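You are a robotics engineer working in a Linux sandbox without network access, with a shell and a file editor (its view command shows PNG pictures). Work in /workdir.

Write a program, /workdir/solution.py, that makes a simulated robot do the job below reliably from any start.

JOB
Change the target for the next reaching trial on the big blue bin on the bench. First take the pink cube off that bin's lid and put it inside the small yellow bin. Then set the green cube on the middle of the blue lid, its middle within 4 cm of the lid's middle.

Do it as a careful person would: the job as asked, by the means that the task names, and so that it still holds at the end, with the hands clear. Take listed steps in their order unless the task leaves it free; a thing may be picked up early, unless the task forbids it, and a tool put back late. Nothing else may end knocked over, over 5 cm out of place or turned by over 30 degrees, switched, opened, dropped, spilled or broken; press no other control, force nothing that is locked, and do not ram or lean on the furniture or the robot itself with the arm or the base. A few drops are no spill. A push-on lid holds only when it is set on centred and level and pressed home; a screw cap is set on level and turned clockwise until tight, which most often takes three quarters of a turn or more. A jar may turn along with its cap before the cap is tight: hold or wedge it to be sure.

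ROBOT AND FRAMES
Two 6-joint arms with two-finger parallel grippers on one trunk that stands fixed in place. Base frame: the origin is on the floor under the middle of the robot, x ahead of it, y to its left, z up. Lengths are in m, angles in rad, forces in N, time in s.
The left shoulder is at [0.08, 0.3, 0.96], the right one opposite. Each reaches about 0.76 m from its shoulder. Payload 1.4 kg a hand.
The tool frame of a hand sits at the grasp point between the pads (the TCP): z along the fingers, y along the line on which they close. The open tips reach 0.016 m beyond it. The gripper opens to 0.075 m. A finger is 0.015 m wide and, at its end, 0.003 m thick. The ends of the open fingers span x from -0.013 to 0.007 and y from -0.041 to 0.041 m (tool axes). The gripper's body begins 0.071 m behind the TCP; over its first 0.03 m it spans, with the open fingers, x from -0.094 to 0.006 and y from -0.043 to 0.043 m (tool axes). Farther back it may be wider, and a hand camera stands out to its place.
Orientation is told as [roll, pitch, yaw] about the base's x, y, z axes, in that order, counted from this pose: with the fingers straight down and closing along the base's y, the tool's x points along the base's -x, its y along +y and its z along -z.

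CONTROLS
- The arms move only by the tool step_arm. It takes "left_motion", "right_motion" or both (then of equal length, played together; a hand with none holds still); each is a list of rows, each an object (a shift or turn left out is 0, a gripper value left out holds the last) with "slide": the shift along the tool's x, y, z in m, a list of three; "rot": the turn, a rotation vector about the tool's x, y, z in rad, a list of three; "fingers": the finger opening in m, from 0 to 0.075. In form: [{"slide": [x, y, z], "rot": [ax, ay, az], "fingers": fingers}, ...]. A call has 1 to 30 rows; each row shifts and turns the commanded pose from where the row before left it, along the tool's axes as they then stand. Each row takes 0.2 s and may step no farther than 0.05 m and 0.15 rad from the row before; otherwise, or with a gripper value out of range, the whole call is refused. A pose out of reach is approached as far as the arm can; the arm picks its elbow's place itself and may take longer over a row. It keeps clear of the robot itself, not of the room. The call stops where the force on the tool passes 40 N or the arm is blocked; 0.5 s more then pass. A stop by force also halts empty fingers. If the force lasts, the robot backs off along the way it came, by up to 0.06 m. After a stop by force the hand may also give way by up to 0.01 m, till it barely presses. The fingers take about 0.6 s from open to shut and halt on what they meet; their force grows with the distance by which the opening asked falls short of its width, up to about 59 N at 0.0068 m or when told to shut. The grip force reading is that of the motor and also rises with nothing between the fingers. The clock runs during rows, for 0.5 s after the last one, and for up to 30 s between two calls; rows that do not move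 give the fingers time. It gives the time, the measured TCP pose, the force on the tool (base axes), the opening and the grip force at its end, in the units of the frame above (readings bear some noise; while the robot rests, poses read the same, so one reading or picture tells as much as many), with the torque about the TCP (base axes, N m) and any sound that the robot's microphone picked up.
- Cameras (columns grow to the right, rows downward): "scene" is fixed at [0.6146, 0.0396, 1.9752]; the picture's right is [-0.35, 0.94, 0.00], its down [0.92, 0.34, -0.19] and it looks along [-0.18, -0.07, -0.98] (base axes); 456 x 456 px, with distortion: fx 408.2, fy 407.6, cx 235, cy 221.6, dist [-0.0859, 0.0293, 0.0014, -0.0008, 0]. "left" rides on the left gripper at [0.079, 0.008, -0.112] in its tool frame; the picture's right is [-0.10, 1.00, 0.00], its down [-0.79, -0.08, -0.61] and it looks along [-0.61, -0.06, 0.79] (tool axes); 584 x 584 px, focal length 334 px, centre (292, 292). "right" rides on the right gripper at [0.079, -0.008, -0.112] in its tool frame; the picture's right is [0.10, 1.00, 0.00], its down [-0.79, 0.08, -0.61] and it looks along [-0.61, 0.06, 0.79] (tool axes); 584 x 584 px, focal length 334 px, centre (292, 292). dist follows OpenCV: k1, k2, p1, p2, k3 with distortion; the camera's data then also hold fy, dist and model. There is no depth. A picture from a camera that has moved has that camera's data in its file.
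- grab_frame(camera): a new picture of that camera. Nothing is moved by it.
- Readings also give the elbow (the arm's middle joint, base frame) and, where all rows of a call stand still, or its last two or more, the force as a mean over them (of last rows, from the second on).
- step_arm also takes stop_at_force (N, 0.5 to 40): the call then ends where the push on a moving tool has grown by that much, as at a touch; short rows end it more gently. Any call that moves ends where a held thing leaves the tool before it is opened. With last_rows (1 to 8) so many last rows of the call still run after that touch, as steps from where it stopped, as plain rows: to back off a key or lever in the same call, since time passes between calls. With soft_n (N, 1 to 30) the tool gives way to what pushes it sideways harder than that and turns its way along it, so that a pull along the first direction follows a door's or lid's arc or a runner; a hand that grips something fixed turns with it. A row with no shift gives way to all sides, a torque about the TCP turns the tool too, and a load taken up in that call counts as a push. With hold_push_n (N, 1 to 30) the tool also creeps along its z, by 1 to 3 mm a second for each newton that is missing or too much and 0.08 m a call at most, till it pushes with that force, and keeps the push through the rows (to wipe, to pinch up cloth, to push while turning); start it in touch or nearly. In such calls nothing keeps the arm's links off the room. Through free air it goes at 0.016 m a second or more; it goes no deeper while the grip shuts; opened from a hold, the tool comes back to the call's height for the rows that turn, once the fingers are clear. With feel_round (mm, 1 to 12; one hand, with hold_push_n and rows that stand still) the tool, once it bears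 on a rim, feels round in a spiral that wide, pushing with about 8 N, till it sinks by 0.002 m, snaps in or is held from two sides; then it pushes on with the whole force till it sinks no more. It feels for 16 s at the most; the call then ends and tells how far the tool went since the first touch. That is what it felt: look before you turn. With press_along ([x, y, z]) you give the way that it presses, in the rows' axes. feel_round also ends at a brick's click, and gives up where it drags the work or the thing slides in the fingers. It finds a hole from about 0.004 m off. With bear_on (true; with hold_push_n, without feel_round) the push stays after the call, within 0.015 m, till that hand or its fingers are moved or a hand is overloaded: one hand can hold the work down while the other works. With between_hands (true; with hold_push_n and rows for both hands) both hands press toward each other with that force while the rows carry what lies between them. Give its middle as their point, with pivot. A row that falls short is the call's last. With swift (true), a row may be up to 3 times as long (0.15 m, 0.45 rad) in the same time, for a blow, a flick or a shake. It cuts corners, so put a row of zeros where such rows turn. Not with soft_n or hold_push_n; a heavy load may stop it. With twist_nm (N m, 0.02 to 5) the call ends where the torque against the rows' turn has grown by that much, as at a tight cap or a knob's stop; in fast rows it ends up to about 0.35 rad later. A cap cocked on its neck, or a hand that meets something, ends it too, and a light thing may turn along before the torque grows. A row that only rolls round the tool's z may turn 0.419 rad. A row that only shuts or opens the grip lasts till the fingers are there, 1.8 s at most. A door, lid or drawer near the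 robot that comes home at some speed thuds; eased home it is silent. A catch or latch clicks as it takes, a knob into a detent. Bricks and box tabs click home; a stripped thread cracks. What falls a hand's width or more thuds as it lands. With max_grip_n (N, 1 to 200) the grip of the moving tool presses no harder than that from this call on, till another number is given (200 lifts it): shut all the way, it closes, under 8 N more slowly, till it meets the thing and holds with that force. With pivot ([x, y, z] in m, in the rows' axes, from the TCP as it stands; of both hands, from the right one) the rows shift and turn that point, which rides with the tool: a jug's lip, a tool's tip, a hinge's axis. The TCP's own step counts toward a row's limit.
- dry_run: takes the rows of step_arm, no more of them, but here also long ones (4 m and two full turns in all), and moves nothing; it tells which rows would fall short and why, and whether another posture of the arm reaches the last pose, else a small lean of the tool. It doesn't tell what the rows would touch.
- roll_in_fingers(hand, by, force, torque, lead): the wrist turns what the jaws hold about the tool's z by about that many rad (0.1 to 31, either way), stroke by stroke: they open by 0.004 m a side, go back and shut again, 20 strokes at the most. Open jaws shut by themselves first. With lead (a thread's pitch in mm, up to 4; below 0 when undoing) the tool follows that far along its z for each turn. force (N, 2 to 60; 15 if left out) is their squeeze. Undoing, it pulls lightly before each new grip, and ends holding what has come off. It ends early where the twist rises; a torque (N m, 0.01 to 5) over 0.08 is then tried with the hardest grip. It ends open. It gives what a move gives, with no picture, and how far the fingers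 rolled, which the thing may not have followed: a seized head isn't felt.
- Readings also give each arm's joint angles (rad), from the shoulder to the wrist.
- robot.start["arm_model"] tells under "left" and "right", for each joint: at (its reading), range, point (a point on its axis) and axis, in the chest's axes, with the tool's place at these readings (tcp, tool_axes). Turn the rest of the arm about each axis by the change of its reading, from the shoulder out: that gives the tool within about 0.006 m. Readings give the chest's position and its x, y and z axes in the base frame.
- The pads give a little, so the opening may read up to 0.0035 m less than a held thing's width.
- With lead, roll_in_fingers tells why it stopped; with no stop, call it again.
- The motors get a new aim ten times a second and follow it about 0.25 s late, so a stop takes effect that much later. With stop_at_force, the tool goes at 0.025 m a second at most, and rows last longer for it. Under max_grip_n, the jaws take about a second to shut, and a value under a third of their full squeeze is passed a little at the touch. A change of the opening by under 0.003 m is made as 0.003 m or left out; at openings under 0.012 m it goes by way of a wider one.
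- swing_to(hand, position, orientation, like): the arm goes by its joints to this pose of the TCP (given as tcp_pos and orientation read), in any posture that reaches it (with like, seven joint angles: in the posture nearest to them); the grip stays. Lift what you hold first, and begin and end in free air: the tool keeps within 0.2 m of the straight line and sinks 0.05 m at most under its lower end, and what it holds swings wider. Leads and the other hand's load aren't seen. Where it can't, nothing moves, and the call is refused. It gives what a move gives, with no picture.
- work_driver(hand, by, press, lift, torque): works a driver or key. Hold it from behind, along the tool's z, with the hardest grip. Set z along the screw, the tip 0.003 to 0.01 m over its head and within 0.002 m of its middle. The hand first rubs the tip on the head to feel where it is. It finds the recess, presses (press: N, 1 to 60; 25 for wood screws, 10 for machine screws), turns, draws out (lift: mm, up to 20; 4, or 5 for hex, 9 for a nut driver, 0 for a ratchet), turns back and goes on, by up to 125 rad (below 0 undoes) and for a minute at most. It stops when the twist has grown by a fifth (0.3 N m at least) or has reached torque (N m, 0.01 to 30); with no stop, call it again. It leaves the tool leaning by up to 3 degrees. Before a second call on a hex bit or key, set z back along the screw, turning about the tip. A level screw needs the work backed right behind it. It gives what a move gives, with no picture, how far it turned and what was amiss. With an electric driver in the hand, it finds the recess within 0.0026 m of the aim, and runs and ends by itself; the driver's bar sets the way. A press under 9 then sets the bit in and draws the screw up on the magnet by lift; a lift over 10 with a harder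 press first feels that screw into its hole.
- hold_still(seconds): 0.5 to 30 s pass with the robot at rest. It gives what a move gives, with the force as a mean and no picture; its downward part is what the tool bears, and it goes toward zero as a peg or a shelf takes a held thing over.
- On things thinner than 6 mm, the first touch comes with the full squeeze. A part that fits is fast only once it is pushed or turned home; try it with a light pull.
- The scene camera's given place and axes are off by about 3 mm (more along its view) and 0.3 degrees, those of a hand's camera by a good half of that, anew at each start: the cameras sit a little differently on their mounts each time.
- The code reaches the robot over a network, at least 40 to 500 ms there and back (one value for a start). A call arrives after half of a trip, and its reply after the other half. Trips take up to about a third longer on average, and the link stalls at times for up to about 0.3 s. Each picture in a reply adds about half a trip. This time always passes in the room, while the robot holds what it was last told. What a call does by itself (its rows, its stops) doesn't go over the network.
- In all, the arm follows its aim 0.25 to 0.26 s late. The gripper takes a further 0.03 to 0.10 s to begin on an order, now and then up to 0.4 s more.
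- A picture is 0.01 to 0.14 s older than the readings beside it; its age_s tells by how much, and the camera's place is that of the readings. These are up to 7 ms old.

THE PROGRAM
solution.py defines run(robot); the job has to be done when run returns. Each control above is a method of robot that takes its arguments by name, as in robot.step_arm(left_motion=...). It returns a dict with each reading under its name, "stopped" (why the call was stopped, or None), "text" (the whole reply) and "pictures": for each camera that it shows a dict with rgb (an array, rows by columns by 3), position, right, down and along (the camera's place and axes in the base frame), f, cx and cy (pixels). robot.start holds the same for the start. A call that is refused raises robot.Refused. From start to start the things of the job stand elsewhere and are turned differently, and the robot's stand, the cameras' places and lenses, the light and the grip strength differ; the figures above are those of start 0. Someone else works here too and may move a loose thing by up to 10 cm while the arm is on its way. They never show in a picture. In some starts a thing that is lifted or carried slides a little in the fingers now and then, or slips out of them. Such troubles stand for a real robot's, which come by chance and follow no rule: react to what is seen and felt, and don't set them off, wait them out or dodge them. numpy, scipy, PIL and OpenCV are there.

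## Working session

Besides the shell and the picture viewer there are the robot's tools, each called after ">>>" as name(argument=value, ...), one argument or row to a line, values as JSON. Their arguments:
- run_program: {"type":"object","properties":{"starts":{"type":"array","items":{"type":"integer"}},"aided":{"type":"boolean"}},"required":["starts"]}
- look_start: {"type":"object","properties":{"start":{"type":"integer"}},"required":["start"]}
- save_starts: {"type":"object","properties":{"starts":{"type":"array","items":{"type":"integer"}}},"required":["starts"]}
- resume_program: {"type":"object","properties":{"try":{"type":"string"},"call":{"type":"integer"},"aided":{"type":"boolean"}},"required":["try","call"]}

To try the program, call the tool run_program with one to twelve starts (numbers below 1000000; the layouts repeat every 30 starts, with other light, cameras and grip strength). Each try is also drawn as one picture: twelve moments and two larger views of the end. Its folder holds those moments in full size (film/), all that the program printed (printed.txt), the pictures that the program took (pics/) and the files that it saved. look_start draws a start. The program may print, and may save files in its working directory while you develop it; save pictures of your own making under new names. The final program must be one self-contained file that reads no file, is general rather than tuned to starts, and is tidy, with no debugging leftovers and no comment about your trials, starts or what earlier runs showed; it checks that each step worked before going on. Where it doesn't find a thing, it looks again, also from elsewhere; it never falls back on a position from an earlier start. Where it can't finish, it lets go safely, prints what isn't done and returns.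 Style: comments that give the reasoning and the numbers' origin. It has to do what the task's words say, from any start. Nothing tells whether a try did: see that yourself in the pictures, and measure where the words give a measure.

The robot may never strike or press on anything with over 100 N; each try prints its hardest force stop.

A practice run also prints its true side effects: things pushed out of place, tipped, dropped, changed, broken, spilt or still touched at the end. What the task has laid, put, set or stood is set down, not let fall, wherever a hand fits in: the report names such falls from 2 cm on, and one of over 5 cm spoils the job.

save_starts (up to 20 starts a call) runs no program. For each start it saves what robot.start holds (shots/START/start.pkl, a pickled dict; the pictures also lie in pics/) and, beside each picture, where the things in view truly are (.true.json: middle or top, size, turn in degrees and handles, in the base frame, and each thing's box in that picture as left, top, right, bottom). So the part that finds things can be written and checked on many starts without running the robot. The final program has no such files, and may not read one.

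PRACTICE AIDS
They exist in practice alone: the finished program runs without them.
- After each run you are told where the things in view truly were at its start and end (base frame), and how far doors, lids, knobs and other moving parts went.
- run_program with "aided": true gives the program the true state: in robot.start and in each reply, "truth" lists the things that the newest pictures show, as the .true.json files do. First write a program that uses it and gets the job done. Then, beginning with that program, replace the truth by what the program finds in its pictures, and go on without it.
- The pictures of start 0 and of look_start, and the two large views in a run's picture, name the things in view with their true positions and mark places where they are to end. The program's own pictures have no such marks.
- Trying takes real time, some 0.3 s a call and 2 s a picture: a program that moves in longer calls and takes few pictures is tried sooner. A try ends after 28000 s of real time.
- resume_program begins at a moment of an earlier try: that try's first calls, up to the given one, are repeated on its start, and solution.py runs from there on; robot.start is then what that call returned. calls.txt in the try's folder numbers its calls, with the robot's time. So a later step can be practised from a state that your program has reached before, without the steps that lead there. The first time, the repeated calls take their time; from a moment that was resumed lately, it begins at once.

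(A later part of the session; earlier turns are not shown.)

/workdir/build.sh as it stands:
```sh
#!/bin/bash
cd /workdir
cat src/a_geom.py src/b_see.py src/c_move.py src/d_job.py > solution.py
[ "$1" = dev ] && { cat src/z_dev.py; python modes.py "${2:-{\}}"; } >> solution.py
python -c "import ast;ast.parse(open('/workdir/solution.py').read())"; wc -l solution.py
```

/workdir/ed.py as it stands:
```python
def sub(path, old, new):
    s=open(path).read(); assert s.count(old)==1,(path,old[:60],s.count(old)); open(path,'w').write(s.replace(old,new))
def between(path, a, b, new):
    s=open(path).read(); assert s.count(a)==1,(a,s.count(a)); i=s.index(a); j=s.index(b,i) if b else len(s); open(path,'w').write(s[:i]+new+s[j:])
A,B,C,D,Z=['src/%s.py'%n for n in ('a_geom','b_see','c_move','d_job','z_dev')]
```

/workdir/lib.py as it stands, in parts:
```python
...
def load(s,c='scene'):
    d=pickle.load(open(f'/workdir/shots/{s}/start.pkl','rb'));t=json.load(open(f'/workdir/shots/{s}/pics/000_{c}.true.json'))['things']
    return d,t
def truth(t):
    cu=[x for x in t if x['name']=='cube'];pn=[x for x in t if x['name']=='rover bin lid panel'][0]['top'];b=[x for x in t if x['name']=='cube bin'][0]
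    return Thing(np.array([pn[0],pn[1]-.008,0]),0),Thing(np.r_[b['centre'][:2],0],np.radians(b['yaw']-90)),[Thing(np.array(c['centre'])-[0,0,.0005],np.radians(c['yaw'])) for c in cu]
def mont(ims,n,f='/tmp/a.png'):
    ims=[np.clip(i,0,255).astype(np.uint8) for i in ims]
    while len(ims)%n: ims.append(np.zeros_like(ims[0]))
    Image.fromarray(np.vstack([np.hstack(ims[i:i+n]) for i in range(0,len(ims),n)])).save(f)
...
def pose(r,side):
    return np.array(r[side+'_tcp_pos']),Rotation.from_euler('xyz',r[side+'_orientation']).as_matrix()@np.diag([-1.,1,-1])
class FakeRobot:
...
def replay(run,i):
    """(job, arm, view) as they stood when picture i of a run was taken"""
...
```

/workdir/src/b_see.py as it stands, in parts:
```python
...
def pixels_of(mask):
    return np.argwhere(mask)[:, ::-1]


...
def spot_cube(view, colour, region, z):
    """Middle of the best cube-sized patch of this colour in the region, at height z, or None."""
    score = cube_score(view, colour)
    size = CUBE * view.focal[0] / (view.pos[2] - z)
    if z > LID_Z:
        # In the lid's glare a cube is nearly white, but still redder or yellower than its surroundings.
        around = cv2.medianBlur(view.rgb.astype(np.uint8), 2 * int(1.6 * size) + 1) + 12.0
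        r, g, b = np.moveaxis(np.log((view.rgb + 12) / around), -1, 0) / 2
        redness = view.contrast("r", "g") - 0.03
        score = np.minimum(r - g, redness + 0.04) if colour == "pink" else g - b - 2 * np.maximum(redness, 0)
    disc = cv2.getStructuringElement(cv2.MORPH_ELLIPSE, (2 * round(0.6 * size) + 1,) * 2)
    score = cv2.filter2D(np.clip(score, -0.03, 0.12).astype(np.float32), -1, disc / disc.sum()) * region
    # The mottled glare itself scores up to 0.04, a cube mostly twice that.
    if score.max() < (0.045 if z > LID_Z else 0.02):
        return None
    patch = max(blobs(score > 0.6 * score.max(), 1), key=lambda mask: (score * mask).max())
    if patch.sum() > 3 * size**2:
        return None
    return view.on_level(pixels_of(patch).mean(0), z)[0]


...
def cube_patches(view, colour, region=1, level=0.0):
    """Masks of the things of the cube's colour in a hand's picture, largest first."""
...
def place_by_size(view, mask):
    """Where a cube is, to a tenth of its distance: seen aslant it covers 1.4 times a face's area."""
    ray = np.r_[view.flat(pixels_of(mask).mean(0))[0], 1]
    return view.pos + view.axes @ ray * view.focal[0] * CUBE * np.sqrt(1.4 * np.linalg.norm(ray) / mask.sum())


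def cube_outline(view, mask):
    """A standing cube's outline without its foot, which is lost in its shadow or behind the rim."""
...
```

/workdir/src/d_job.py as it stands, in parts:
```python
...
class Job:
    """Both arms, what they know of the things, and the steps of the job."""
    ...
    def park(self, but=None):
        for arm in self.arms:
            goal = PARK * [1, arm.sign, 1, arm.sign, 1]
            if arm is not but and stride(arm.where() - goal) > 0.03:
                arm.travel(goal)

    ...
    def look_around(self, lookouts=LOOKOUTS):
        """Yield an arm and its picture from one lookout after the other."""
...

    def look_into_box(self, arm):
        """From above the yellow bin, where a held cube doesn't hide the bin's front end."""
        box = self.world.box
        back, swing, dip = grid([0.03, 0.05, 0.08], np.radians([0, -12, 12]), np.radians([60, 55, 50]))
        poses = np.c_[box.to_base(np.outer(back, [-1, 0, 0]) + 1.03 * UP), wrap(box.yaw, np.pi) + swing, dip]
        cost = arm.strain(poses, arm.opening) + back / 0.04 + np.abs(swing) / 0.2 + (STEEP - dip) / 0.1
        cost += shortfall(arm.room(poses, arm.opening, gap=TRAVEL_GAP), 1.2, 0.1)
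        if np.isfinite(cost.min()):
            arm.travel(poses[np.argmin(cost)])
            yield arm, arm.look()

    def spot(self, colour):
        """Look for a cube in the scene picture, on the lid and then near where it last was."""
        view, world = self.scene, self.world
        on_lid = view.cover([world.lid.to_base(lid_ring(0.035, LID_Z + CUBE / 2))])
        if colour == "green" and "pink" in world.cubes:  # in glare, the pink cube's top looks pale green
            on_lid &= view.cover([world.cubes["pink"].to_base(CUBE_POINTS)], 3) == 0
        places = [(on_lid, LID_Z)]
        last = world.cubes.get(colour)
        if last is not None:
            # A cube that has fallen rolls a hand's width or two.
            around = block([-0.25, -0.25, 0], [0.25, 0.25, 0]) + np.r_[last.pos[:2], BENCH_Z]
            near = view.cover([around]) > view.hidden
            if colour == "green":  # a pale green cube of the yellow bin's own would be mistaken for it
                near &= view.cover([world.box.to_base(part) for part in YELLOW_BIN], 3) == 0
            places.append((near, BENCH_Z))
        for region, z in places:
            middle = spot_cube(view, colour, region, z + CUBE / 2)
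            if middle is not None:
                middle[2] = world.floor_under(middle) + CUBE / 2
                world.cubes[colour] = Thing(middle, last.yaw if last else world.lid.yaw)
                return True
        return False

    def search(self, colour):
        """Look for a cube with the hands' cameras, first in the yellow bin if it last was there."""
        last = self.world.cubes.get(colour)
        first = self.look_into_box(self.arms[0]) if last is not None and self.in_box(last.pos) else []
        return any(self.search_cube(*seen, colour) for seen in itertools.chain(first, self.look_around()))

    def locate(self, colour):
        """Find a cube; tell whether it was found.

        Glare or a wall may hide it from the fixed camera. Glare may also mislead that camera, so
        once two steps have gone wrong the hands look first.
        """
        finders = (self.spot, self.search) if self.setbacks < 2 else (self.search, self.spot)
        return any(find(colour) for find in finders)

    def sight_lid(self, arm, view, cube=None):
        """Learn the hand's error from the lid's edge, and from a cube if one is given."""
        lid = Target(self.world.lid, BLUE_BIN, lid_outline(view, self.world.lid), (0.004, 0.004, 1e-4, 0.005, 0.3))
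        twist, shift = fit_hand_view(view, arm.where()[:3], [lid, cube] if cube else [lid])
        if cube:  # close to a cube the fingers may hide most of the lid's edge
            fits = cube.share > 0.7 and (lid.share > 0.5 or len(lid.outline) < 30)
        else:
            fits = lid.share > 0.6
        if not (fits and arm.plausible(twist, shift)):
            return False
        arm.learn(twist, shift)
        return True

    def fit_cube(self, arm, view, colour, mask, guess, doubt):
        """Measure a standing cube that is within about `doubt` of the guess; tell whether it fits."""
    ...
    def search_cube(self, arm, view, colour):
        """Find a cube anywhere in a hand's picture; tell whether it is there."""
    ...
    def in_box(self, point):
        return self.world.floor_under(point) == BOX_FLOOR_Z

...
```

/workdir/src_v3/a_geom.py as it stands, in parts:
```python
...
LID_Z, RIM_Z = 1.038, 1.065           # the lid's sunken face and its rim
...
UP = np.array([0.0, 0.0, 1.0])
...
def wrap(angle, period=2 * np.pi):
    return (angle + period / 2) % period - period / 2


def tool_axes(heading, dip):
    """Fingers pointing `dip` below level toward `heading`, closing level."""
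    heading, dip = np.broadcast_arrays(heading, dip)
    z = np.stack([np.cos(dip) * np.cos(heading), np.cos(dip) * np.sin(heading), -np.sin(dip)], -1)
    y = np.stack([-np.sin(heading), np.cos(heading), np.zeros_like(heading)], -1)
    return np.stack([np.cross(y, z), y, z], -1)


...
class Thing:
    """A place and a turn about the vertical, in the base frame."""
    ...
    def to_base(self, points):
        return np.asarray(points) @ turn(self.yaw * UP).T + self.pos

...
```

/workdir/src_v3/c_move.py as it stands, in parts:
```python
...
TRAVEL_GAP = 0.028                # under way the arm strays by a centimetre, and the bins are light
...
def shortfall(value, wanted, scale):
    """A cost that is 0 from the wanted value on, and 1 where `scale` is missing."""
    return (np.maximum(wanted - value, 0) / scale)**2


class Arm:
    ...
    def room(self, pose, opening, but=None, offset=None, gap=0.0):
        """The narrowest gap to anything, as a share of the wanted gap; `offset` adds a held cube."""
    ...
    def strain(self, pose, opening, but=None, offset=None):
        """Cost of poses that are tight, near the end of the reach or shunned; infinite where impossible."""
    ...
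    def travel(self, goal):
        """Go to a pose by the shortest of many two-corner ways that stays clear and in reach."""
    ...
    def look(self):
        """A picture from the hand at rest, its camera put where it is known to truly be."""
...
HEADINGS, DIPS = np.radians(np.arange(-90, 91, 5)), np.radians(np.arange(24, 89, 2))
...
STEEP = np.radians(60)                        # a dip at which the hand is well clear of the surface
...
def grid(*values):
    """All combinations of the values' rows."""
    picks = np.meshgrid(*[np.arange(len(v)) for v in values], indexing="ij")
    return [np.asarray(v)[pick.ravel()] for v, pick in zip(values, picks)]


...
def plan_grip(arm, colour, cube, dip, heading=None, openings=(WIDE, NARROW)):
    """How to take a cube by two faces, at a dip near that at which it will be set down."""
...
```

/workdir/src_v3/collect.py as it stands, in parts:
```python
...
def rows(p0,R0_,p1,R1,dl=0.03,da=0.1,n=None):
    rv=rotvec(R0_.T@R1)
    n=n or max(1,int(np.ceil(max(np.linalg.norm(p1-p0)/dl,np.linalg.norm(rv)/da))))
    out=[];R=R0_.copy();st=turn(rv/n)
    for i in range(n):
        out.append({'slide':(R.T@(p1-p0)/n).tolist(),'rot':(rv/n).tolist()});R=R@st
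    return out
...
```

```bash
cd /workdir; cut -c1-150 runs/028_start1017/trace.txt | grep -vE " go | learn " | head -42; echo =====; cut -c1-150 runs/028_start1113/trace.txt | grep -vE " learn " | grep -B26 -m1 SETBACK; for s in 678906 1132 1014 1008 1059 1090; do echo $s; grep -E "located green|cube green" runs/028_start$s/trace.txt | cut -c1-90 | head -7 | awk '{$1="";printf "%s;",$0}' | sed 's/in tool[^;]*//g; s/green//g; s/  */ /g'; echo; done
```

```text
   0.0 #0 mode {}
   0.0 #0 scene True ([658.0, -203.0], 0) ([600.0, 279.0], 21)
  11.5 #3 PIC 0 scene
  11.5 #3 scene True ([658.0, -203.0], 180) ([599.0, 282.0], 19)
  17.7 #5 PIC 1 left
  17.7 #5    fit 0.99/112 1.00/66 [ 1.7 -1.4 -0. ] [ 0.   0.1 -0.9]
  17.7 #5    cube pink True [ 610.9  -43.6 1053.6] 180 in tool [ -76.9 -265.3  333.9] 
  17.7 #5 located pink True [ 610.9  -43.6 1053.6] 
  17.7 #5 located green True [ 568.  -250.  1053.5] 
  17.7 #5 choose SETBACK No arm reaches the pink cube.
  28.2 #7 PIC 2 scene
  28.2 #7 scene True ([658.0, -203.0], 180) ([599.0, 282.0], 19)
  34.8 #9 PIC 3 left
  34.8 #9    fit 1.00/115 1.00/66 [ 0.1 -0.2 -0. ] [-0.1  0.1 -1.1]
  34.8 #9    cube pink True [ 610.7  -42.3 1053.6] 181 in tool [ -67.2 -256.3  340.5] 
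  34.8 #9 located pink True [ 610.7  -42.3 1053.6] 
  34.8 #9 located green True [ 567.9 -249.9 1053.5] 
  34.8 #9 choose SETBACK No arm reaches the pink cube.
  45.2 #11 PIC 4 scene
  45.2 #11 scene True ([658.0, -203.0], 180) ([599.0, 282.0], 19)
  51.8 #13 PIC 5 left
  51.8 #13    fit 0.99/115 1.00/65 [ 0.  -0.1 -0. ] [-0.1  0.  -1.3]
  51.8 #13    cube pink True [ 608.3  -40.5 1053.6] 181 in tool [ -65.8 -255.2  337.5] 
  51.8 #13 located pink True [ 608.3  -40.5 1053.6] 
  55.9 #15 PIC 6 left
  60.4 #17 PIC 7 left
  60.4 #17    fit 0.99/96 1.00/54 [-0.1 -0.4  0. ] [-0.   0.1  0.7]
  60.4 #17    cube green True [ 573.1 -259.8 1053.6] 179 in tool [-108.8 -184.3  392.9] 
  60.4 #17 located green True [ 573.1 -259.8 1053.6] 
  60.4 #17 CHOOSE pink right cost 19.6 [588 -40 1065 h0 d34] relay (array([ 537.9,  -13.2, 1038. ,    0. ]), -15)
  74.6 #19 right fingers 0.066 -> 66.0 0.1
  81.7 #21 PIC 8 right
  81.7 #21    fit 0.99/164 1.00/66 [-2.6 -0.3 -0.2] [ 0.4 -3.1 -4.6]
  81.7 #21    cube pink True [ 607.2  -32.2 1053.7] 176 in tool [17.2 16.  88.6] 
  87.2 #24 PIC 9 right
  87.2 #24    fit 1.00/139 1.00/73 [0.3 0.1 0.1] [-0.4  1.5  0.7]
  87.2 #24    cube pink True [ 608.5  -32.8 1054.6] 172 in tool [17.1 -2.2 57.5] 
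  95.3 #26 right fingers 0.0 -> 30.6 14.6
  98.1 #27 PICKED pink [-0.4 -0.  24.5]
 101.3 #29 PIC 10 right
 101.3 #29    held [ 4.   0.  18.1]
 101.3 #29    fit 0.95/111 [-0.4 -0.6  0.2] [-0.1 -0.1 -2.4]
=====
   9.2 #2 right go [238 -461 1034 h-0 d78] [246 -459 1056 h-8 d71] [270 -450 1120 h-30 d60] err [-1.9  0.4 -4.5] [0.3 0.8] F [-0.7  0.5 -2.8] op 75.0 
   9.2 #3 PIC 0 scene
   9.2 #3 scene True ([617.0, -195.0], -180) ([548.0, 313.0], 21)
  14.6 #4 left go [330 240 1220 h-5 d40] err [-1.6  1.1 -2.6] [-0.1  0.7] F [-1.3  2.2 -3.7] op 75.0 sl 20
  14.6 #5 PIC 1 left
  14.6 #5    fit 0.97/78 1.00/70 [ 0.7 -3.2 -0.1] [ 0.1 -0.   2.1]
  14.6 #5    cube pink True [ 562.8   -7.7 1053.5] -179 in tool [ -27.7 -229.6  301.4] 
  14.6 #5 located pink True [ 562.8   -7.7 1053.5] 
  14.6 #5 located green True [ 522.4 -245.4 1053.5] 
  14.6 #5 CHOOSE pink left cost 6.3 [559 2 1057 h-70 d30] relay None
  20.6 #6 left fingers 0.066 -> 65.9 0.1
  26.5 #7 left go [547 35 1118 h-70 d24] err [-1.3  0.8  3.1] [ 0.5 -0.2] F [-4.6  1.  -2.3] op 65.9 sl 19
  26.5 #8 PIC 2 left
  26.5 #8    fit 0.96/102 1.00/74 [-2.4  0.  -0.4] [1.3 3.1 6.3]
  26.5 #8    cube pink True [ 553.7  -16.  1054.3] -171 in tool [ 48.4 -11.9  77. ] 
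  30.2 #9 left go [543 33 1122 h-74 d22] [541 31 1120 h-75 d22] err [0.9 1.6 0.1] [ 0.6 -0.1] F [ 2.6 -0.5  2.5] op 65.9 sl 15
  32.2 #10 left go [546 14 1089 h-75 d25] err [-2.1  1.4  9.4] [-0.  -0.8] F [-0.4  0.5 -0.3] op 65.9 sl 15
  34.8 #11 left go [550 -3 1059 h-75 d28] err [ 0.3 -0.1  1.1] [-0.1 -0.1] F [-1.3  0.6  0.6] op 65.9 sl 14
  38.6 #12 left fingers 0.0 -> 30.6 15.7
  41.4 #13 left go [541 31 1120 h-75 d22] err [  2.2  -2.2 -10.2] [0.1 0.8] F [-0.2 -1.3 -1.9] op 30.6 sl 15
  41.4 #13 PICKED pink [-0.9 -0.  14.4]
  49.6 #15 left go [507 130 1135 h-43 d35] [499 217 1135 h-11 d48] [520 303 1030 h21 d60] err [-0.2 -2.4  5. ] [-0.8 -0.5] F [-1.3  0.4  0.2] op 30.6 
  49.6 #16 PIC 3 left
  49.6 #16    held [-9.2 -0.  20.4]
  49.6 #16    fit 1.00/158 [ 0.6  1.  -0.2] [-0.5  0.4 -0.4]
  49.6 #16    box True [553.7 308.8   0. ] 24 7
  49.6 #16 place SETBACK The left arm can't set the pink cube down there.
678906
 #7 cube True [ 569. -262.1 1053.5] -180 ; #7 located True [ 569. -262.1 1053.5]; #31 cube True [ 569.6 -262. 1053.5] -180 ; #31 located True [ 569.6 -262. 1053.5]; #54 cube True [ 567.5 -256.2 1053.5] -181 ; #54 located True [ 567.5 -256.2 1053.5]; #58 cube True [ 566.4 -250. 1053.4] -179 ;
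1132
 #7 cube True [ 469.2 -244.6 1053.5] -180 ; #7 located True [ 469.2 -244.6 1053.5]; #31 cube True [ 469.5 -246.7 1053.5] -181 ; #31 located True [ 469.5 -246.7 1053.5]; #57 cube True [ 467.2 -248.1 1053.5] -182 ; #57 located True [ 467.2 -248.1 1053.5]; #61 cube True [ 467.3 -247. 1053.5] -180 ;
1014
 #7 cube True [ 533.2 -249.7 1053.6] 179 ; #7 located True [ 533.2 -249.7 1053.6]; #31 cube True [ 529.6 -252.2 1053.5] 179 ; #31 located True [ 529.6 -252.2 1053.5]; #57 cube True [ 525.8 -250. 1053.5] 179 ; #57 located True [ 525.8 -250. 1053.5]; #61 cube True [ 524.2 -246.8 1053.4] 182 ;
1008
 #7 cube True [ 525.9 -305. 1053.5] 179 ; #7 located True [ 525.9 -305. 1053.5]; #34 cube True [ 525.5 -306.5 1053.5] 180 ; #34 located True [ 525.5 -306.5 1053.5]; #58 cube True [ 526.2 -305.2 1053.5] 180 ; #58 located True [ 526.2 -305.2 1053.5]; #62 cube True [ 521.9 -300.3 1053.2] 179 ;
1059
 #7 cube True [ 535.1 -305.8 1053.6] -1 ; #7 located True [ 535.1 -305.8 1053.6]; #30 cube True [ 533.4 -308. 1053.6] -1 ; #30 located True [ 533.4 -308. 1053.6]; #56 cube True [ 527.2 -309.8 1053.5] -2 ; #56 located True [ 527.2 -309.8 1053.5]; #60 cube True [ 523.8 -299.7 1053.4] -2 ;
1090
 #3 located True [ 516.6 -239.9 1053.5]; #26 located True [ 516.7 -239.8 1053.5]; #48 located True [ 516.7 -239.8 1053.5]; #51 cube True [ 518.2 -246.9 1053.6] 181 ; #53 cube True [ 519.2 -248.5 1053.5] 182 ; #55 cube True [ 520.4 -248.1 1053.5] 181 ; #68 cube True [ 611.3 -189.8 1053.5] 22 ;
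```

```bash
cd /workdir; cat > t62.py <<'E'
import sys,glob,re,numpy as np
np.set_printoptions(precision=1,suppress=True,linewidth=200)
off=dict(pink=[-60,170],green=[-90,-50]);rows={c:{} for c in off}
for f in sorted(sum([glob.glob(f'runs/{p}/trace.txt') for p in sys.argv[1:]],[])):
    seen={c:[] for c in off};picked=set();lid=None
    for l in open(f):
        m=re.search(r'scene True \(\[([^\]]*)\]',l)
        if m: lid=np.array(m.group(1).split(','),float)
        m=re.search(r'PICKED (\w+)',l)
        if m: picked.add(m.group(1))
        m=re.search(r'cube (\w+) True \[([^\]]*)\].*in tool \[([^\]]*)\]',l)
        if m and m.group(1) not in picked:
            c=m.group(1);z=float(m.group(3).split()[2]);e=np.array(m.group(2).split(),float)[:2]-lid-off[c]
            rows[c].setdefault('far' if z>150 else 'standoff' if z>65 else 'half' if z>35 else 'at',[]).append(e)
        m=re.search(r'located (\w+) (?:True )?\[([^\]]*)\]',l)
        if m and m.group(1) not in picked and not seen[m.group(1)]:
            c=m.group(1);seen[c]=1;rows[c].setdefault('first',[]).append(np.array(m.group(2).split(),float)[:2]-lid-off[c])
for c in rows:
    for k,v in rows[c].items(): v=np.array(v);print(c,k,len(v),'median',np.median(v,0),'sd',v.std(0),'x range',v[:,0].min().round(1),v[:,0].max().round(1))
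E
python t62.py '013_*' '017_*' '018_*' '028_*'; grep -h "CHOOSE pink left" runs/0{13,17,18,28}_*/trace.txt | grep -v "relay (" | awk '{print $NF=="None"? $7" "$11" "$12:""}' | sort -n | tail -12 | tr '\n' ';'; cat t45.py | head -20
```

```text
pink first 48 median [0.3 1.7] sd [2.9 3.1] x range -6.4 12.9
pink standoff 46 median [0.9 1.6] sd [3.5 3.9] x range -5.0 9.2
pink half 46 median [2.4 0.5] sd [4.6 4.1] x range -10.5 11.4
pink at 32 median [2.9 2. ] sd [5.8 3.9] x range -13.4 12.0
pink far 4 median [11.5 -8.4] sd [ 2.9 11.5] x range 5.8 12.9
green first 47 median [-1.1  1.2] sd [3.9 3.7] x range -6.3 19.1
green standoff 47 median [-0.7  2.2] sd [2.9 2.5] x range -7.6 7.8
green half 47 median [-0.4  1.8] sd [3.2 2.6] x range -7.0 7.1
green at 31 median [-0.2  2.7] sd [3.3 3. ] x range -7.7 7.1
green far 18 median [ 4.4 -6.8] sd [4.9 4.8] x range 1.5 19.1
1.7 h-15 d42];1.7 h-15 d42];1.7 h-50 d44];1.8 h-10 d40];1.8 h-15 d40];1.9 h-10 d40];2.2 h-20 d38];3.7 h-10 d46];5.4 h-10 d46];5.6 h-10 d46];6.1 h-5 d44];6.3 h-70 d30];from lib import *
ims=[]
for a in sys.argv[1:]:
    run,i=a.split(':');job,arm,e=replay(run,int(i));v=arm.look();im=e['pic']['rgb'].copy()
    draw(im,(blue_mask(v,.18)>v.hidden).astype(np.uint8),(255,255,0));draw(im,v.cover([job.world.lid.to_base(BLUE_BIN[0])]),(0,255,0));dots(im,v,lid_outline(v,job.world.lid),(255,0,0))
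    im=cv2.resize(im[::-1,::-1][150:],(470,349));cv2.putText(im,a,(3,12),0,.45,(255,255,255));ims.append(im)
mont(ims,min(4,len(ims)))
```

```bash
cd /workdir; cat > t63.py <<'E'
from lib import *
ims=[]
for a in sys.argv[1:]:
    run,i,c=a.split(':');job,arm,e=replay(run,int(i));v=arm.look();im=e['pic']['rgb'].copy()
    ms=list(cube_patches(v,c));m=ms[0];p=pixels_of(m).mean(0).astype(int);h=int(np.sqrt(m.sum())*.9)
    ok=job.fit_cube(arm,v,c,m,job.world.cubes.get(c) or Thing(np.r_[place_by_size(v,m)[:2],1.0535],0),.005 if h>50 else .05)
    k=150/h;M=np.array([[k,0,150-k*p[0]],[0,k,150-k*p[1]]])
    big=cv2.warpAffine(im,M,(300,300),flags=cv2.INTER_CUBIC)
    for q in cube_outline(v,m)*v.focal+v.centre: cv2.circle(big,tuple((M@np.r_[q,1]).round().astype(int).tolist()),1,(255,255,0),-1)
    cv2.putText(big,a[9:],(3,12),0,.45,(0,0,0));ims.append(big)
mont(ims,4)
E
python t63.py 028_start1017:1:pink 028_start1017:8:pink 028_start1017:9:pink 028_start1113:1:pink 017_start109:1:pink 017_start109:2:pink 017_start109:3:pink 017_start109:17:green
```

```text
(no output)
```

View /tmp/a.png

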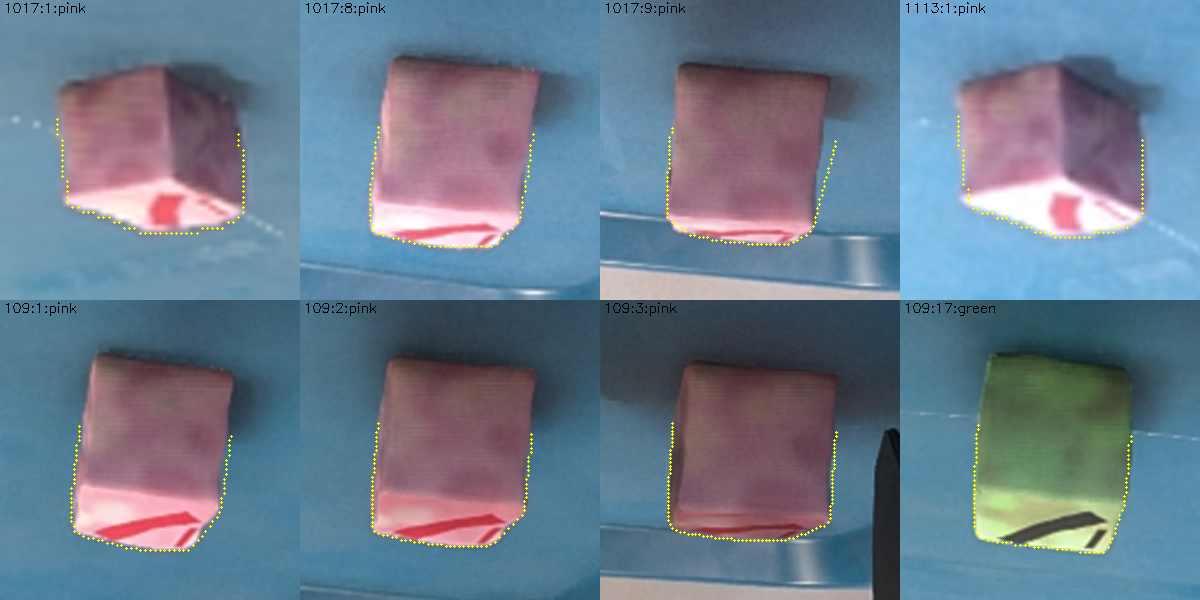

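```bash
cd /workdir; python - <<'E'
from ed import *
sub(B,'''    # The mottled glare itself scores up to 0.04, a cube mostly twice that.
    if score.max() < (0.045 if z > LID_Z else 0.02):
''','''    # The lid's mottled glare scores up to 0.03 as pink and 0.04 as green, a cube mostly twice that.
    if score.max() < (0.02 if z < LID_Z else 0.035 if colour == "pink" else 0.045):
''')
between(D,'    def search(self, colour):','    def sight_lid(','''    def search(self, colour):
        """Look for a cube with the hands' cameras, first in the yellow bin if it last was there."""
        last = self.world.cubes.get(colour)
        first = self.look_into_box(self.arms[0]) if last is not None and self.in_box(last.pos) else []
        if not any(self.search_cube(*seen, colour) for seen in itertools.chain(first, self.look_around())):
            return False
        # From a lookout a cube's place is good to a centimetre, which is all the reach there may be to spare.
        if self.world.cubes[colour].pos[2] > LID_Z:
            for seen in self.look_closer(self.world.cubes[colour].pos):
                self.search_cube(*seen, colour)
        return True

    def locate(self, colour):
        """Find a cube; tell whether it was found.

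        Glare or a wall may hide it from the fixed camera. Glare may also mislead that camera, so
        after every second setback it and the hands change places in looking first.
        """
        finders = (self.search, self.spot) if self.setbacks // 2 % 2 else (self.spot, self.search)
        return any(find(colour) for find in finders)

''')
between(D,'    def look_into_box(self, arm):','    def spot(self, colour):','''    def look_from(self, arms, poses, cost):
        """Yield an arm and its picture from the best of these poses, if an arm gets to any."""
        costs = np.array([cost + arm.strain(poses, arm.opening)
                          + shortfall(arm.room(poses, arm.opening, gap=TRAVEL_GAP), 1.2, 0.1) for arm in arms])
        if np.isfinite(costs.min()):
            which, best = np.unravel_index(np.argmin(costs), costs.shape)
            self.park(but=arms[which])
            arms[which].travel(poses[best])
            yield arms[which], arms[which].look()

    def look_into_box(self, arm):
        """From above the yellow bin, where a held cube doesn't hide the bin's front end."""
        box = self.world.box
        back, swing, dip = grid([0.03, 0.05, 0.08], np.radians([0, -12, 12]), np.radians([60, 55, 50]))
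        poses = np.c_[box.to_base(np.outer(back, [-1, 0, 0]) + 1.03 * UP), wrap(box.yaw, np.pi) + swing, dip]
        return self.look_from([arm], poses, back / 0.04 + np.abs(swing) / 0.2 + (STEEP - dip) / 0.1)

    def look_closer(self, middle):
        """From a hand's length before a cube on the lid, flat enough to see the lid's far edge too."""
        away, heading, dip = grid([0.10, 0.13, 0.16], HEADINGS, np.radians([25, 30, 35, 40]))
        poses = np.c_[middle - tool_axes(heading, dip) @ [0.35, 0, 1] * away[:, None], heading, dip]
        return self.look_from(self.arms, poses, away / 0.03 + (heading / 0.5)**2)

''')
E
cat > t64.py <<'E'
from lib import *
import multiprocessing as mp
def one(k):
    rng=np.random.default_rng(k);s=[1020+m+30*j for j in range(4) for m in (1,6,7,8,13,14,16,27)][k%32]
    d,t=load(s);T,Bx,_=truth(t);job=Job(FakeRobot(d));w=job.world;w.box=Bx;a=job.arms[1]
    e=rng.normal(0,.0045,2);w.lid=Thing(T.pos+np.r_[e,0],rng.normal(0,.005))
    rel=rng.normal([.0005,.0015],.002);w.cubes={'pink':Thing(w.lid.pos+[-.06,.17,1.0535]+np.r_[rel,0],0.),'green':Thing(w.lid.pos+[-.09,-.05,1.0535],0.)}
    p=plan_grip(a,'pink',w.cubes['pink'],STEEP)
    if np.isinf(p.cost): return [k,*T.pos[:2]*1e3,*e*1e3,*rel*1e3,np.inf,np.inf,0,0,0]
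    tw=np.radians(rng.normal([-2,-.7,0],[2.3,1.6,.3]));a.twist=tw;a.shift=np.r_[rng.normal(0,.0015,2),-.004+(tw[1]+.012)*-.2+rng.normal(0,.004)]
    rel2=rel+rng.normal([.001,0],.0025);w.cubes['pink']=Thing(w.lid.pos+[-.06,.17,1.0535]+np.r_[rel2,0],rng.normal(0,.06))
    q=plan_grip(a,'pink',w.cubes['pink'],p.pose[4],p.pose[3],[p.opening])
    return [k,*T.pos[:2]*1e3,*e*1e3,*rel2*1e3,p.cost,q.cost,*np.degrees(tw[:2]),a.shift[2]*1e3]
if __name__=='__main__':
    A=np.array(mp.Pool(2).map(one,range(320)))
    print(np.unique(A[:,1:3],axis=0,return_counts=True))
    print('first',np.percentile(np.minimum(A[:,7],99),[50,90,99]),'second',np.percentile(np.minimum(A[:,8],99),[50,90,99]))
    print(A[(A[:,7]>18)|(A[:,8]>18)])
E
time OMP_NUM_THREADS=1 python t64.py
```

```text
(array([[ 660., -200.]]), array([320]))
first [ 9.  11.7 14.2] second [ 8.1 12.3 17.5]
[[ 148.   660.  -200.     0.8   -3.6    8.1    7.3   11.6   18.9   -4.8   -3.6    2.2]
 [ 236.   660.  -200.     2.9    7.2    9.7    3.4   14.3   18.8   -5.2   -3.2    5.5]
 [ 272.   660.  -200.    -3.2    7.3   10.2    3.5   11.5   19.1   -3.8   -3.3    7. ]]
real	2m12.396s
user	3m48.681s
sys	0m24.127s
```

```bash
cd /workdir; cat modes.py; cat > t65.py <<'E'
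from lib import *
S=sorted(int(x) for x in os.listdir('shots') if x.isdigit() and 1000<=int(x)<2000);rows=[]
for s in S:
    d=load(s)[0];r=[]
    for c in ('scene','left','right'):
        im=d['pictures'][c]['rgb'].astype(np.float32);g=im.mean(2);m=im.reshape(-1,3).mean(0)
        hf=np.abs(g-cv2.medianBlur(g,3));r+=[g.mean(),np.log(m[0]/m[2]),np.log(m[1]**2/m[0]/m[2]),np.percentile(hf,60),np.percentile(np.abs(cv2.Laplacian(cv2.GaussianBlur(g,(0,0),.6),cv2.CV_32F)),99.5)]
    rows.append(r)
A=np.array(rows);S=np.array(S)
for m in range(30): A[S%30==m]-=np.median(A[S%30==m],0)
Zs=A/(A.std(0)+1e-9);names=[c+'-'+k for c in 'SLR' for k in ('bright','warm','green','noise','sharp')]
for j,n in enumerate(names):
    k=np.argsort(A[:,j]);print(n,'%.2f..%.2f'%(A[k[0],j],A[k[-1],j]),S[k[:2]],S[k[-2:]])
E
python t65.py; ./build.sh dev "{1021:dict(blind=1),1036:dict(blind=1)}"
```

```text
import pickle,sys
M=eval(sys.argv[1]) if len(sys.argv)>1 else {}
out={'%.4f'%pickle.load(open(f'/workdir/shots/{s}/start.pkl','rb'))['pictures']['scene']['position'][0]:m for s,m in M.items()}
print('\nMODES =',repr(out))
S-bright -32.47..40.62 [1077 1135] [1014 1017]
S-warm -0.25..0.25 [1092 1076] [1034 1037]
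S-green -0.06..0.07 [1044 1018] [1041 1114]
S-noise -0.67..0.83 [1030 1116] [1067 1126]
S-sharp -26.73..27.32 [1051 1127] [1068 1014]
L-bright -25.18..31.06 [1019 1077] [1005 1010]
L-warm -0.30..0.23 [1009 1079] [1124 1121]
L-green -0.07..0.08 [1085 1069] [1139 1095]
L-noise -0.67..1.00 [1063 1123] [1107 1047]
L-sharp -26.52..39.60 [1137 1076] [1010 1090]
R-bright -24.24..27.90 [1081 1023] [1001 1156]
R-warm -0.32..0.18 [1030 1073] [1085 1012]
R-green -0.09..0.12 [1085 1004] [1114 1030]
R-noise -0.67..1.00 [1010 1100] [1031 1086]
R-sharp -34.26..47.60 [1151 1012] [1022 1113]
1517 solution.py
```

>>> run_program(
  starts=[1021,1036,1077,1010,1009,1124,1030,1085,1012,1156,1076,1081],
  aided=true,
)

```text
start 1021: the program ran to its end; ended at 326 s after 118 calls; force stops 0; side effects: none; picture: runs/029_start1021/film.png
truly, at the start (base frame, m): cube middle [0.6, -0.03, 1.054], turned 0.0 degrees; cube bin middle [0.597, 0.317, 0.822], turned 113.0 degrees; cube middle [0.57, -0.25, 1.054], turned 0.0 degrees; rover bin lid panel top [0.66, -0.192, 1.035], turned 0.0 degrees; cube middle [0.53, 0.321, 0.779], turned -136.0 degrees; cube middle [0.609, 0.289, 0.779], turned -169.0 degrees; rover bin middle [0.66, -0.2, 0.91], turned 0.0 degrees; rover bin lid middle [0.66, -0.2, 1.049], turned 0.0 degrees
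truly, at the end (base frame, m): cube middle [0.662, 0.332, 0.779], turned 7.0 degrees; cube bin middle [0.597, 0.317, 0.822], turned 113.0 degrees; cube middle [0.653, -0.215, 1.05], turned 22.0 degrees; rover bin lid panel top [0.66, -0.192, 1.035], turned 0.0 degrees; cube middle [0.53, 0.321, 0.779], turned -136.0 degrees
Done: the pink cube is in the yellow bin and the green one on the middle of the lid.

start 1036: the program ran to its end; ended at 802 s after 303 calls; force stops 0; side effects: none; picture: runs/029_start1036/film.png
truly, at the start (base frame, m): cube middle [0.6, -0.03, 1.054], turned 0.0 degrees; cube bin middle [0.604, 0.243, 0.822], turned 84.0 degrees; cube middle [0.57, -0.25, 1.054], turned 0.0 degrees; rover bin lid panel top [0.66, -0.192, 1.035], turned 0.0 degrees; cube middle [0.548, 0.279, 0.779], turned -165.0 degrees; cube middle [0.541, 0.22, 0.779], turned -176.0 degrees; cube middle [0.601, 0.213, 0.779], turned 162.0 degrees; rover bin middle [0.66, -0.2, 0.91], turned 0.0 degrees; rover bin lid middle [0.66, -0.2, 1.049], turned 0.0 degrees
truly, at the end (base frame, m): cube middle [0.66, 0.228, 0.779], turned 155.0 degrees; cube bin middle [0.604, 0.243, 0.822], turned 84.0 degrees; cube middle [0.63, -0.213, 1.05], turned 2.0 degrees; rover bin lid panel top [0.66, -0.192, 1.035], turned 0.0 degrees
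The fingers didn't get the pink cube by its faces.
The fingers didn't get the pink cube by its faces.
The fingers didn't get the pink cube by its faces.
The fingers didn't get the pink cube by its faces.
The fingers didn't get the pink cube by its faces.
The pink cube slipped out of the fingers.
Done: the pink cube is in the yellow bin and the green one on the middle of the lid.

start 1077: the program ran to its end; ended at 163 s after 58 calls; force stops 0; side effects: none; picture: runs/029_start1077/film.png
truly, at the start (base frame, m): cube middle [0.6, -0.03, 1.054], turned 0.0 degrees; cube bin middle [0.601, 0.285, 0.822], turned 110.0 degrees; cube middle [0.57, -0.25, 1.054], turned 0.0 degrees; rover bin lid panel top [0.66, -0.192, 1.035], turned 0.0 degrees; cube middle [0.555, 0.237, 0.779], turned -150.0 degrees; cube middle [0.611, 0.257, 0.779], turned -172.0 degrees; rover bin middle [0.66, -0.2, 0.91], turned 0.0 degrees; rover bin lid middle [0.66, -0.2, 1.049], turned 0.0 degrees
truly, at the end (base frame, m): cube middle [0.663, 0.304, 0.779], turned 10.0 degrees; cube bin middle [0.601, 0.285, 0.822], turned 110.0 degrees; cube middle [0.657, -0.208, 1.05], turned 25.0 degrees; rover bin lid panel top [0.66, -0.192, 1.035], turned 0.0 degrees
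Done: the pink cube is in the yellow bin and the green one on the middle of the lid.

start 1010: the program ran to its end; ended at 110 s after 44 calls; force stops 0; side effects: none; picture: runs/029_start1010/film.png
truly, at the start (base frame, m): cube middle [0.5, -0.03, 1.054], turned 0.0 degrees; cube bin middle [0.507, 0.304, 0.822], turned 98.0 degrees; cube middle [0.47, -0.25, 1.054], turned 0.0 degrees; rover bin lid panel top [0.56, -0.192, 1.035], turned 0.0 degrees; cube middle [0.444, 0.326, 0.779], turned -151.0 degrees; cube middle [0.452, 0.266, 0.779], turned -162.0 degrees; cube middle [0.511, 0.274, 0.779], turned 176.0 degrees; rover bin lid middle [0.56, -0.2, 1.049], turned 0.0 degrees; rover bin middle [0.56, -0.2, 0.91], turned 0.0 degrees
truly, at the end (base frame, m): cube middle [0.567, 0.312, 0.779], turned -4.0 degrees; cube bin middle [0.507, 0.304, 0.822], turned 98.0 degrees; cube middle [0.553, -0.198, 1.05], turned 15.0 degrees; rover bin lid panel top [0.56, -0.192, 1.035], turned 0.0 degrees; rover bin lid middle [0.56, -0.2, 1.049], turned 0.0 degrees; cube middle [0.444, 0.326, 0.779], turned -151.0 degrees; cube middle [0.452, 0.266, 0.779], turned -162.0 degrees; rover bin middle [0.56, -0.2, 0.91], turned 0.0 degrees; cube middle [0.511, 0.274, 0.779], turned 176.0 degrees
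Done: the pink cube is in the yellow bin and the green one on the middle of the lid.

start 1009: the program ran to its end; ended at 164 s after 66 calls; force stops 0; side effects: none; picture: runs/029_start1009/film.png
truly, at the start (base frame, m): cube middle [0.55, -0.08, 1.054], turned 0.0 degrees; cube bin middle [0.547, 0.183, 0.822], turned 78.0 degrees; cube middle [0.52, -0.3, 1.054], turned 0.0 degrees; rover bin lid panel top [0.61, -0.242, 1.035], turned 0.0 degrees; cube middle [0.495, 0.225, 0.779], turned -171.0 degrees; cube middle [0.482, 0.166, 0.779], turned 178.0 degrees; cube middle [0.541, 0.154, 0.779], turned 156.0 degrees; rover bin lid middle [0.61, -0.25, 1.049], turned 0.0 degrees
truly, at the end (base frame, m): cube middle [0.61, 0.17, 0.779], turned 67.0 degrees; cube bin middle [0.547, 0.183, 0.822], turned 78.0 degrees; cube middle [0.603, -0.256, 1.05], turned 5.0 degrees; rover bin lid panel top [0.61, -0.242, 1.035], turned 0.0 degrees; rover bin lid middle [0.61, -0.25, 1.049], turned 0.0 degrees; rover bin middle [0.61, -0.25, 0.91], turned 0.0 degrees
Done: the pink cube is in the yellow bin and the green one on the middle of the lid.

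start 1124: the program ran to its end; ended at 156 s after 55 calls; force stops 0; side effects: none; picture: runs/029_start1124/film.png
truly, at the start (base frame, m): cube middle [0.6, -0.03, 1.054], turned 0.0 degrees; cube bin middle [0.591, 0.294, 0.822], turned 88.0 degrees; cube middle [0.57, -0.25, 1.054], turned 0.0 degrees; rover bin lid panel top [0.66, -0.192, 1.035], turned 0.0 degrees; cube middle [0.532, 0.326, 0.779], turned -161.0 degrees; cube middle [0.53, 0.266, 0.779], turned -172.0 degrees; cube middle [0.59, 0.264, 0.779], turned 166.0 degrees; rover bin middle [0.66, -0.2, 0.91], turned 0.0 degrees; rover bin lid middle [0.66, -0.2, 1.049], turned 0.0 degrees
truly, at the end (base frame, m): cube middle [0.648, 0.284, 0.779], turned -18.0 degrees; cube bin middle [0.591, 0.294, 0.822], turned 88.0 degrees; cube middle [0.654, -0.203, 1.05], turned 20.0 degrees; rover bin lid panel top [0.66, -0.192, 1.035], turned 0.0 degrees; cube middle [0.532, 0.326, 0.779], turned -161.0 degrees
Done: the pink cube is in the yellow bin and the green one on the middle of the lid.

start 1030: the program ran to its end; ended at 177 s after 66 calls; force stops 0; side effects: none; picture: runs/029_start1030/film.png
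truly, at the start (base frame, m): cube middle [0.55, -0.03, 1.054], turned 0.0 degrees; cube bin middle [0.54, 0.352, 0.822], turned 101.0 degrees; cube middle [0.52, -0.25, 1.054], turned 0.0 degrees; rover bin lid panel top [0.61, -0.192, 1.035], turned 0.0 degrees; cube middle [0.487, 0.311, 0.779], turned -159.0 degrees; cube middle [0.475, 0.369, 0.779], turned -148.0 degrees; cube middle [0.546, 0.323, 0.779], turned 179.0 degrees
truly, at the end (base frame, m): cube middle [0.603, 0.365, 0.779], turned 94.0 degrees; cube bin middle [0.54, 0.352, 0.822], turned 102.0 degrees; cube middle [0.607, -0.202, 1.05], turned 15.0 degrees; rover bin lid panel top [0.61, -0.192, 1.035], turned 0.0 degrees; cube middle [0.475, 0.369, 0.779], turned -147.0 degrees; rover bin lid middle [0.61, -0.2, 1.049], turned 0.0 degrees; cube middle [0.487, 0.311, 0.779], turned -158.0 degrees
Done: the pink cube is in the yellow bin and the green one on the middle of the lid.

start 1085: the program ran to its end; ended at 156 s after 62 calls; force stops 0; side effects: none; picture: runs/029_start1085/film.png
truly, at the start (base frame, m): cube middle [0.55, -0.03, 1.054], turned 0.0 degrees; cube bin middle [0.531, 0.312, 0.822], turned 101.0 degrees; cube middle [0.52, -0.25, 1.054], turned 0.0 degrees; rover bin lid panel top [0.61, -0.192, 1.035], turned 0.0 degrees; cube middle [0.466, 0.33, 0.779], turned -148.0 degrees; cube middle [0.478, 0.271, 0.779], turned -159.0 degrees; cube middle [0.537, 0.283, 0.779], turned 179.0 degrees
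truly, at the end (base frame, m): cube middle [0.592, 0.318, 0.779], turned 100.0 degrees; cube bin middle [0.531, 0.312, 0.822], turned 101.0 degrees; cube middle [0.607, -0.212, 1.05], turned 15.0 degrees; rover bin lid panel top [0.61, -0.192, 1.035], turned 0.0 degrees; cube middle [0.466, 0.33, 0.779], turned -148.0 degrees; cube middle [0.478, 0.271, 0.779], turned -159.0 degrees; rover bin lid middle [0.61, -0.2, 1.049], turned 0.0 degrees
Done: the pink cube is in the yellow bin and the green one on the middle of the lid.

start 1012: the program ran to its end; ended at 161 s after 66 calls; force stops 0; side effects: none; picture: runs/029_start1012/film.png
truly, at the start (base frame, m): cube middle [0.5, -0.03, 1.054], turned 0.0 degrees; cube bin middle [0.512, 0.243, 0.822], turned 95.0 degrees; cube middle [0.47, -0.25, 1.054], turned 0.0 degrees; rover bin lid panel top [0.56, -0.192, 1.035], turned 0.0 degrees; cube middle [0.449, 0.267, 0.779], turned -154.0 degrees; cube middle [0.455, 0.207, 0.779], turned -165.0 degrees; cube middle [0.515, 0.213, 0.779], turned 173.0 degrees; rover bin lid middle [0.56, -0.2, 1.049], turned 0.0 degrees; rover bin middle [0.56, -0.2, 0.91], turned 0.0 degrees
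truly, at the end (base frame, m): cube middle [0.578, 0.248, 0.779], turned 86.0 degrees; cube bin middle [0.512, 0.243, 0.822], turned 95.0 degrees; cube middle [0.56, -0.2, 1.05], turned 4.0 degrees; rover bin lid panel top [0.56, -0.192, 1.035], turned 0.0 degrees; rover bin lid middle [0.56, -0.2, 1.049], turned 0.0 degrees; cube middle [0.449, 0.267, 0.779], turned -154.0 degrees; rover bin middle [0.56, -0.2, 0.91], turned 0.0 degrees
Done: the pink cube is in the yellow bin and the green one on the middle of the lid.

start 1156: the program ran to its end; ended at 153 s after 57 calls; force stops 0; side effects: none; picture: runs/029_start1156/film.png
truly, at the start (base frame, m): cube middle [0.6, -0.03, 1.054], turned 0.0 degrees; cube bin middle [0.604, 0.243, 0.822], turned 84.0 degrees; cube middle [0.57, -0.25, 1.054], turned 0.0 degrees; rover bin lid panel top [0.66, -0.192, 1.035], turned 0.0 degrees; cube middle [0.548, 0.279, 0.779], turned -165.0 degrees; cube middle [0.541, 0.22, 0.779], turned -176.0 degrees; cube middle [0.601, 0.213, 0.779], turned 162.0 degrees; rover bin middle [0.66, -0.2, 0.91], turned 0.0 degrees; rover bin lid middle [0.66, -0.2, 1.049], turned 0.0 degrees
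truly, at the end (base frame, m): cube middle [0.662, 0.23, 0.779], turned -24.0 degrees; cube bin middle [0.604, 0.243, 0.822], turned 84.0 degrees; cube middle [0.662, -0.204, 1.05], turned 20.0 degrees; rover bin lid panel top [0.66, -0.192, 1.035], turned 0.0 degrees
Done: the pink cube is in the yellow bin and the green one on the middle of the lid.

start 1076: the program ran to its end; ended at 150 s after 65 calls; force stops 0; side effects: none; picture: runs/029_start1076/film.png
truly, at the start (base frame, m): cube middle [0.55, -0.03, 1.054], turned 0.0 degrees; cube bin middle [0.538, 0.355, 0.822], turned 87.0 degrees; cube middle [0.52, -0.25, 1.054], turned 0.0 degrees; rover bin lid panel top [0.61, -0.192, 1.035], turned 0.0 degrees; cube middle [0.477, 0.328, 0.779], turned -173.0 degrees; cube middle [0.479, 0.388, 0.779], turned -162.0 degrees; cube middle [0.537, 0.325, 0.779], turned 165.0 degrees
truly, at the end (base frame, m): cube middle [0.6, 0.352, 0.779], turned 82.0 degrees; cube bin middle [0.538, 0.355, 0.822], turned 87.0 degrees; cube middle [0.603, -0.205, 1.05], turned 5.0 degrees; rover bin lid panel top [0.61, -0.192, 1.035], turned 0.0 degrees; cube middle [0.479, 0.388, 0.779], turned -162.0 degrees; cube middle [0.477, 0.328, 0.779], turned -173.0 degrees; rover bin lid middle [0.61, -0.2, 1.049], turned 0.0 degrees; cube middle [0.537, 0.325, 0.779], turned 165.0 degrees
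Done: the pink cube is in the yellow bin and the green one on the middle of the lid.

start 1081: the program ran to its end; ended at 145 s after 57 calls; force stops 0; side effects: none; picture: runs/029_start1081/film.png
truly, at the start (base frame, m): cube middle [0.6, -0.03, 1.054], turned 0.0 degrees; cube bin middle [0.597, 0.317, 0.822], turned 113.0 degrees; cube middle [0.57, -0.25, 1.054], turned 0.0 degrees; rover bin lid panel top [0.66, -0.192, 1.035], turned 0.0 degrees; cube middle [0.53, 0.321, 0.779], turned -136.0 degrees; cube middle [0.554, 0.266, 0.779], turned -147.0 degrees; cube middle [0.609, 0.289, 0.779], turned -169.0 degrees; rover bin middle [0.66, -0.2, 0.91], turned 0.0 degrees; rover bin lid middle [0.66, -0.2, 1.049], turned 0.0 degrees
truly, at the end (base frame, m): cube middle [0.652, 0.342, 0.779], turned 10.0 degrees; cube bin middle [0.597, 0.317, 0.822], turned 113.0 degrees; cube middle [0.652, -0.209, 1.05], turned 25.0 degrees; rover bin lid panel top [0.66, -0.192, 1.035], turned 0.0 degrees; cube middle [0.53, 0.321, 0.779], turned -136.0 degrees
Done: the pink cube is in the yellow bin and the green one on the middle of the lid.
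```

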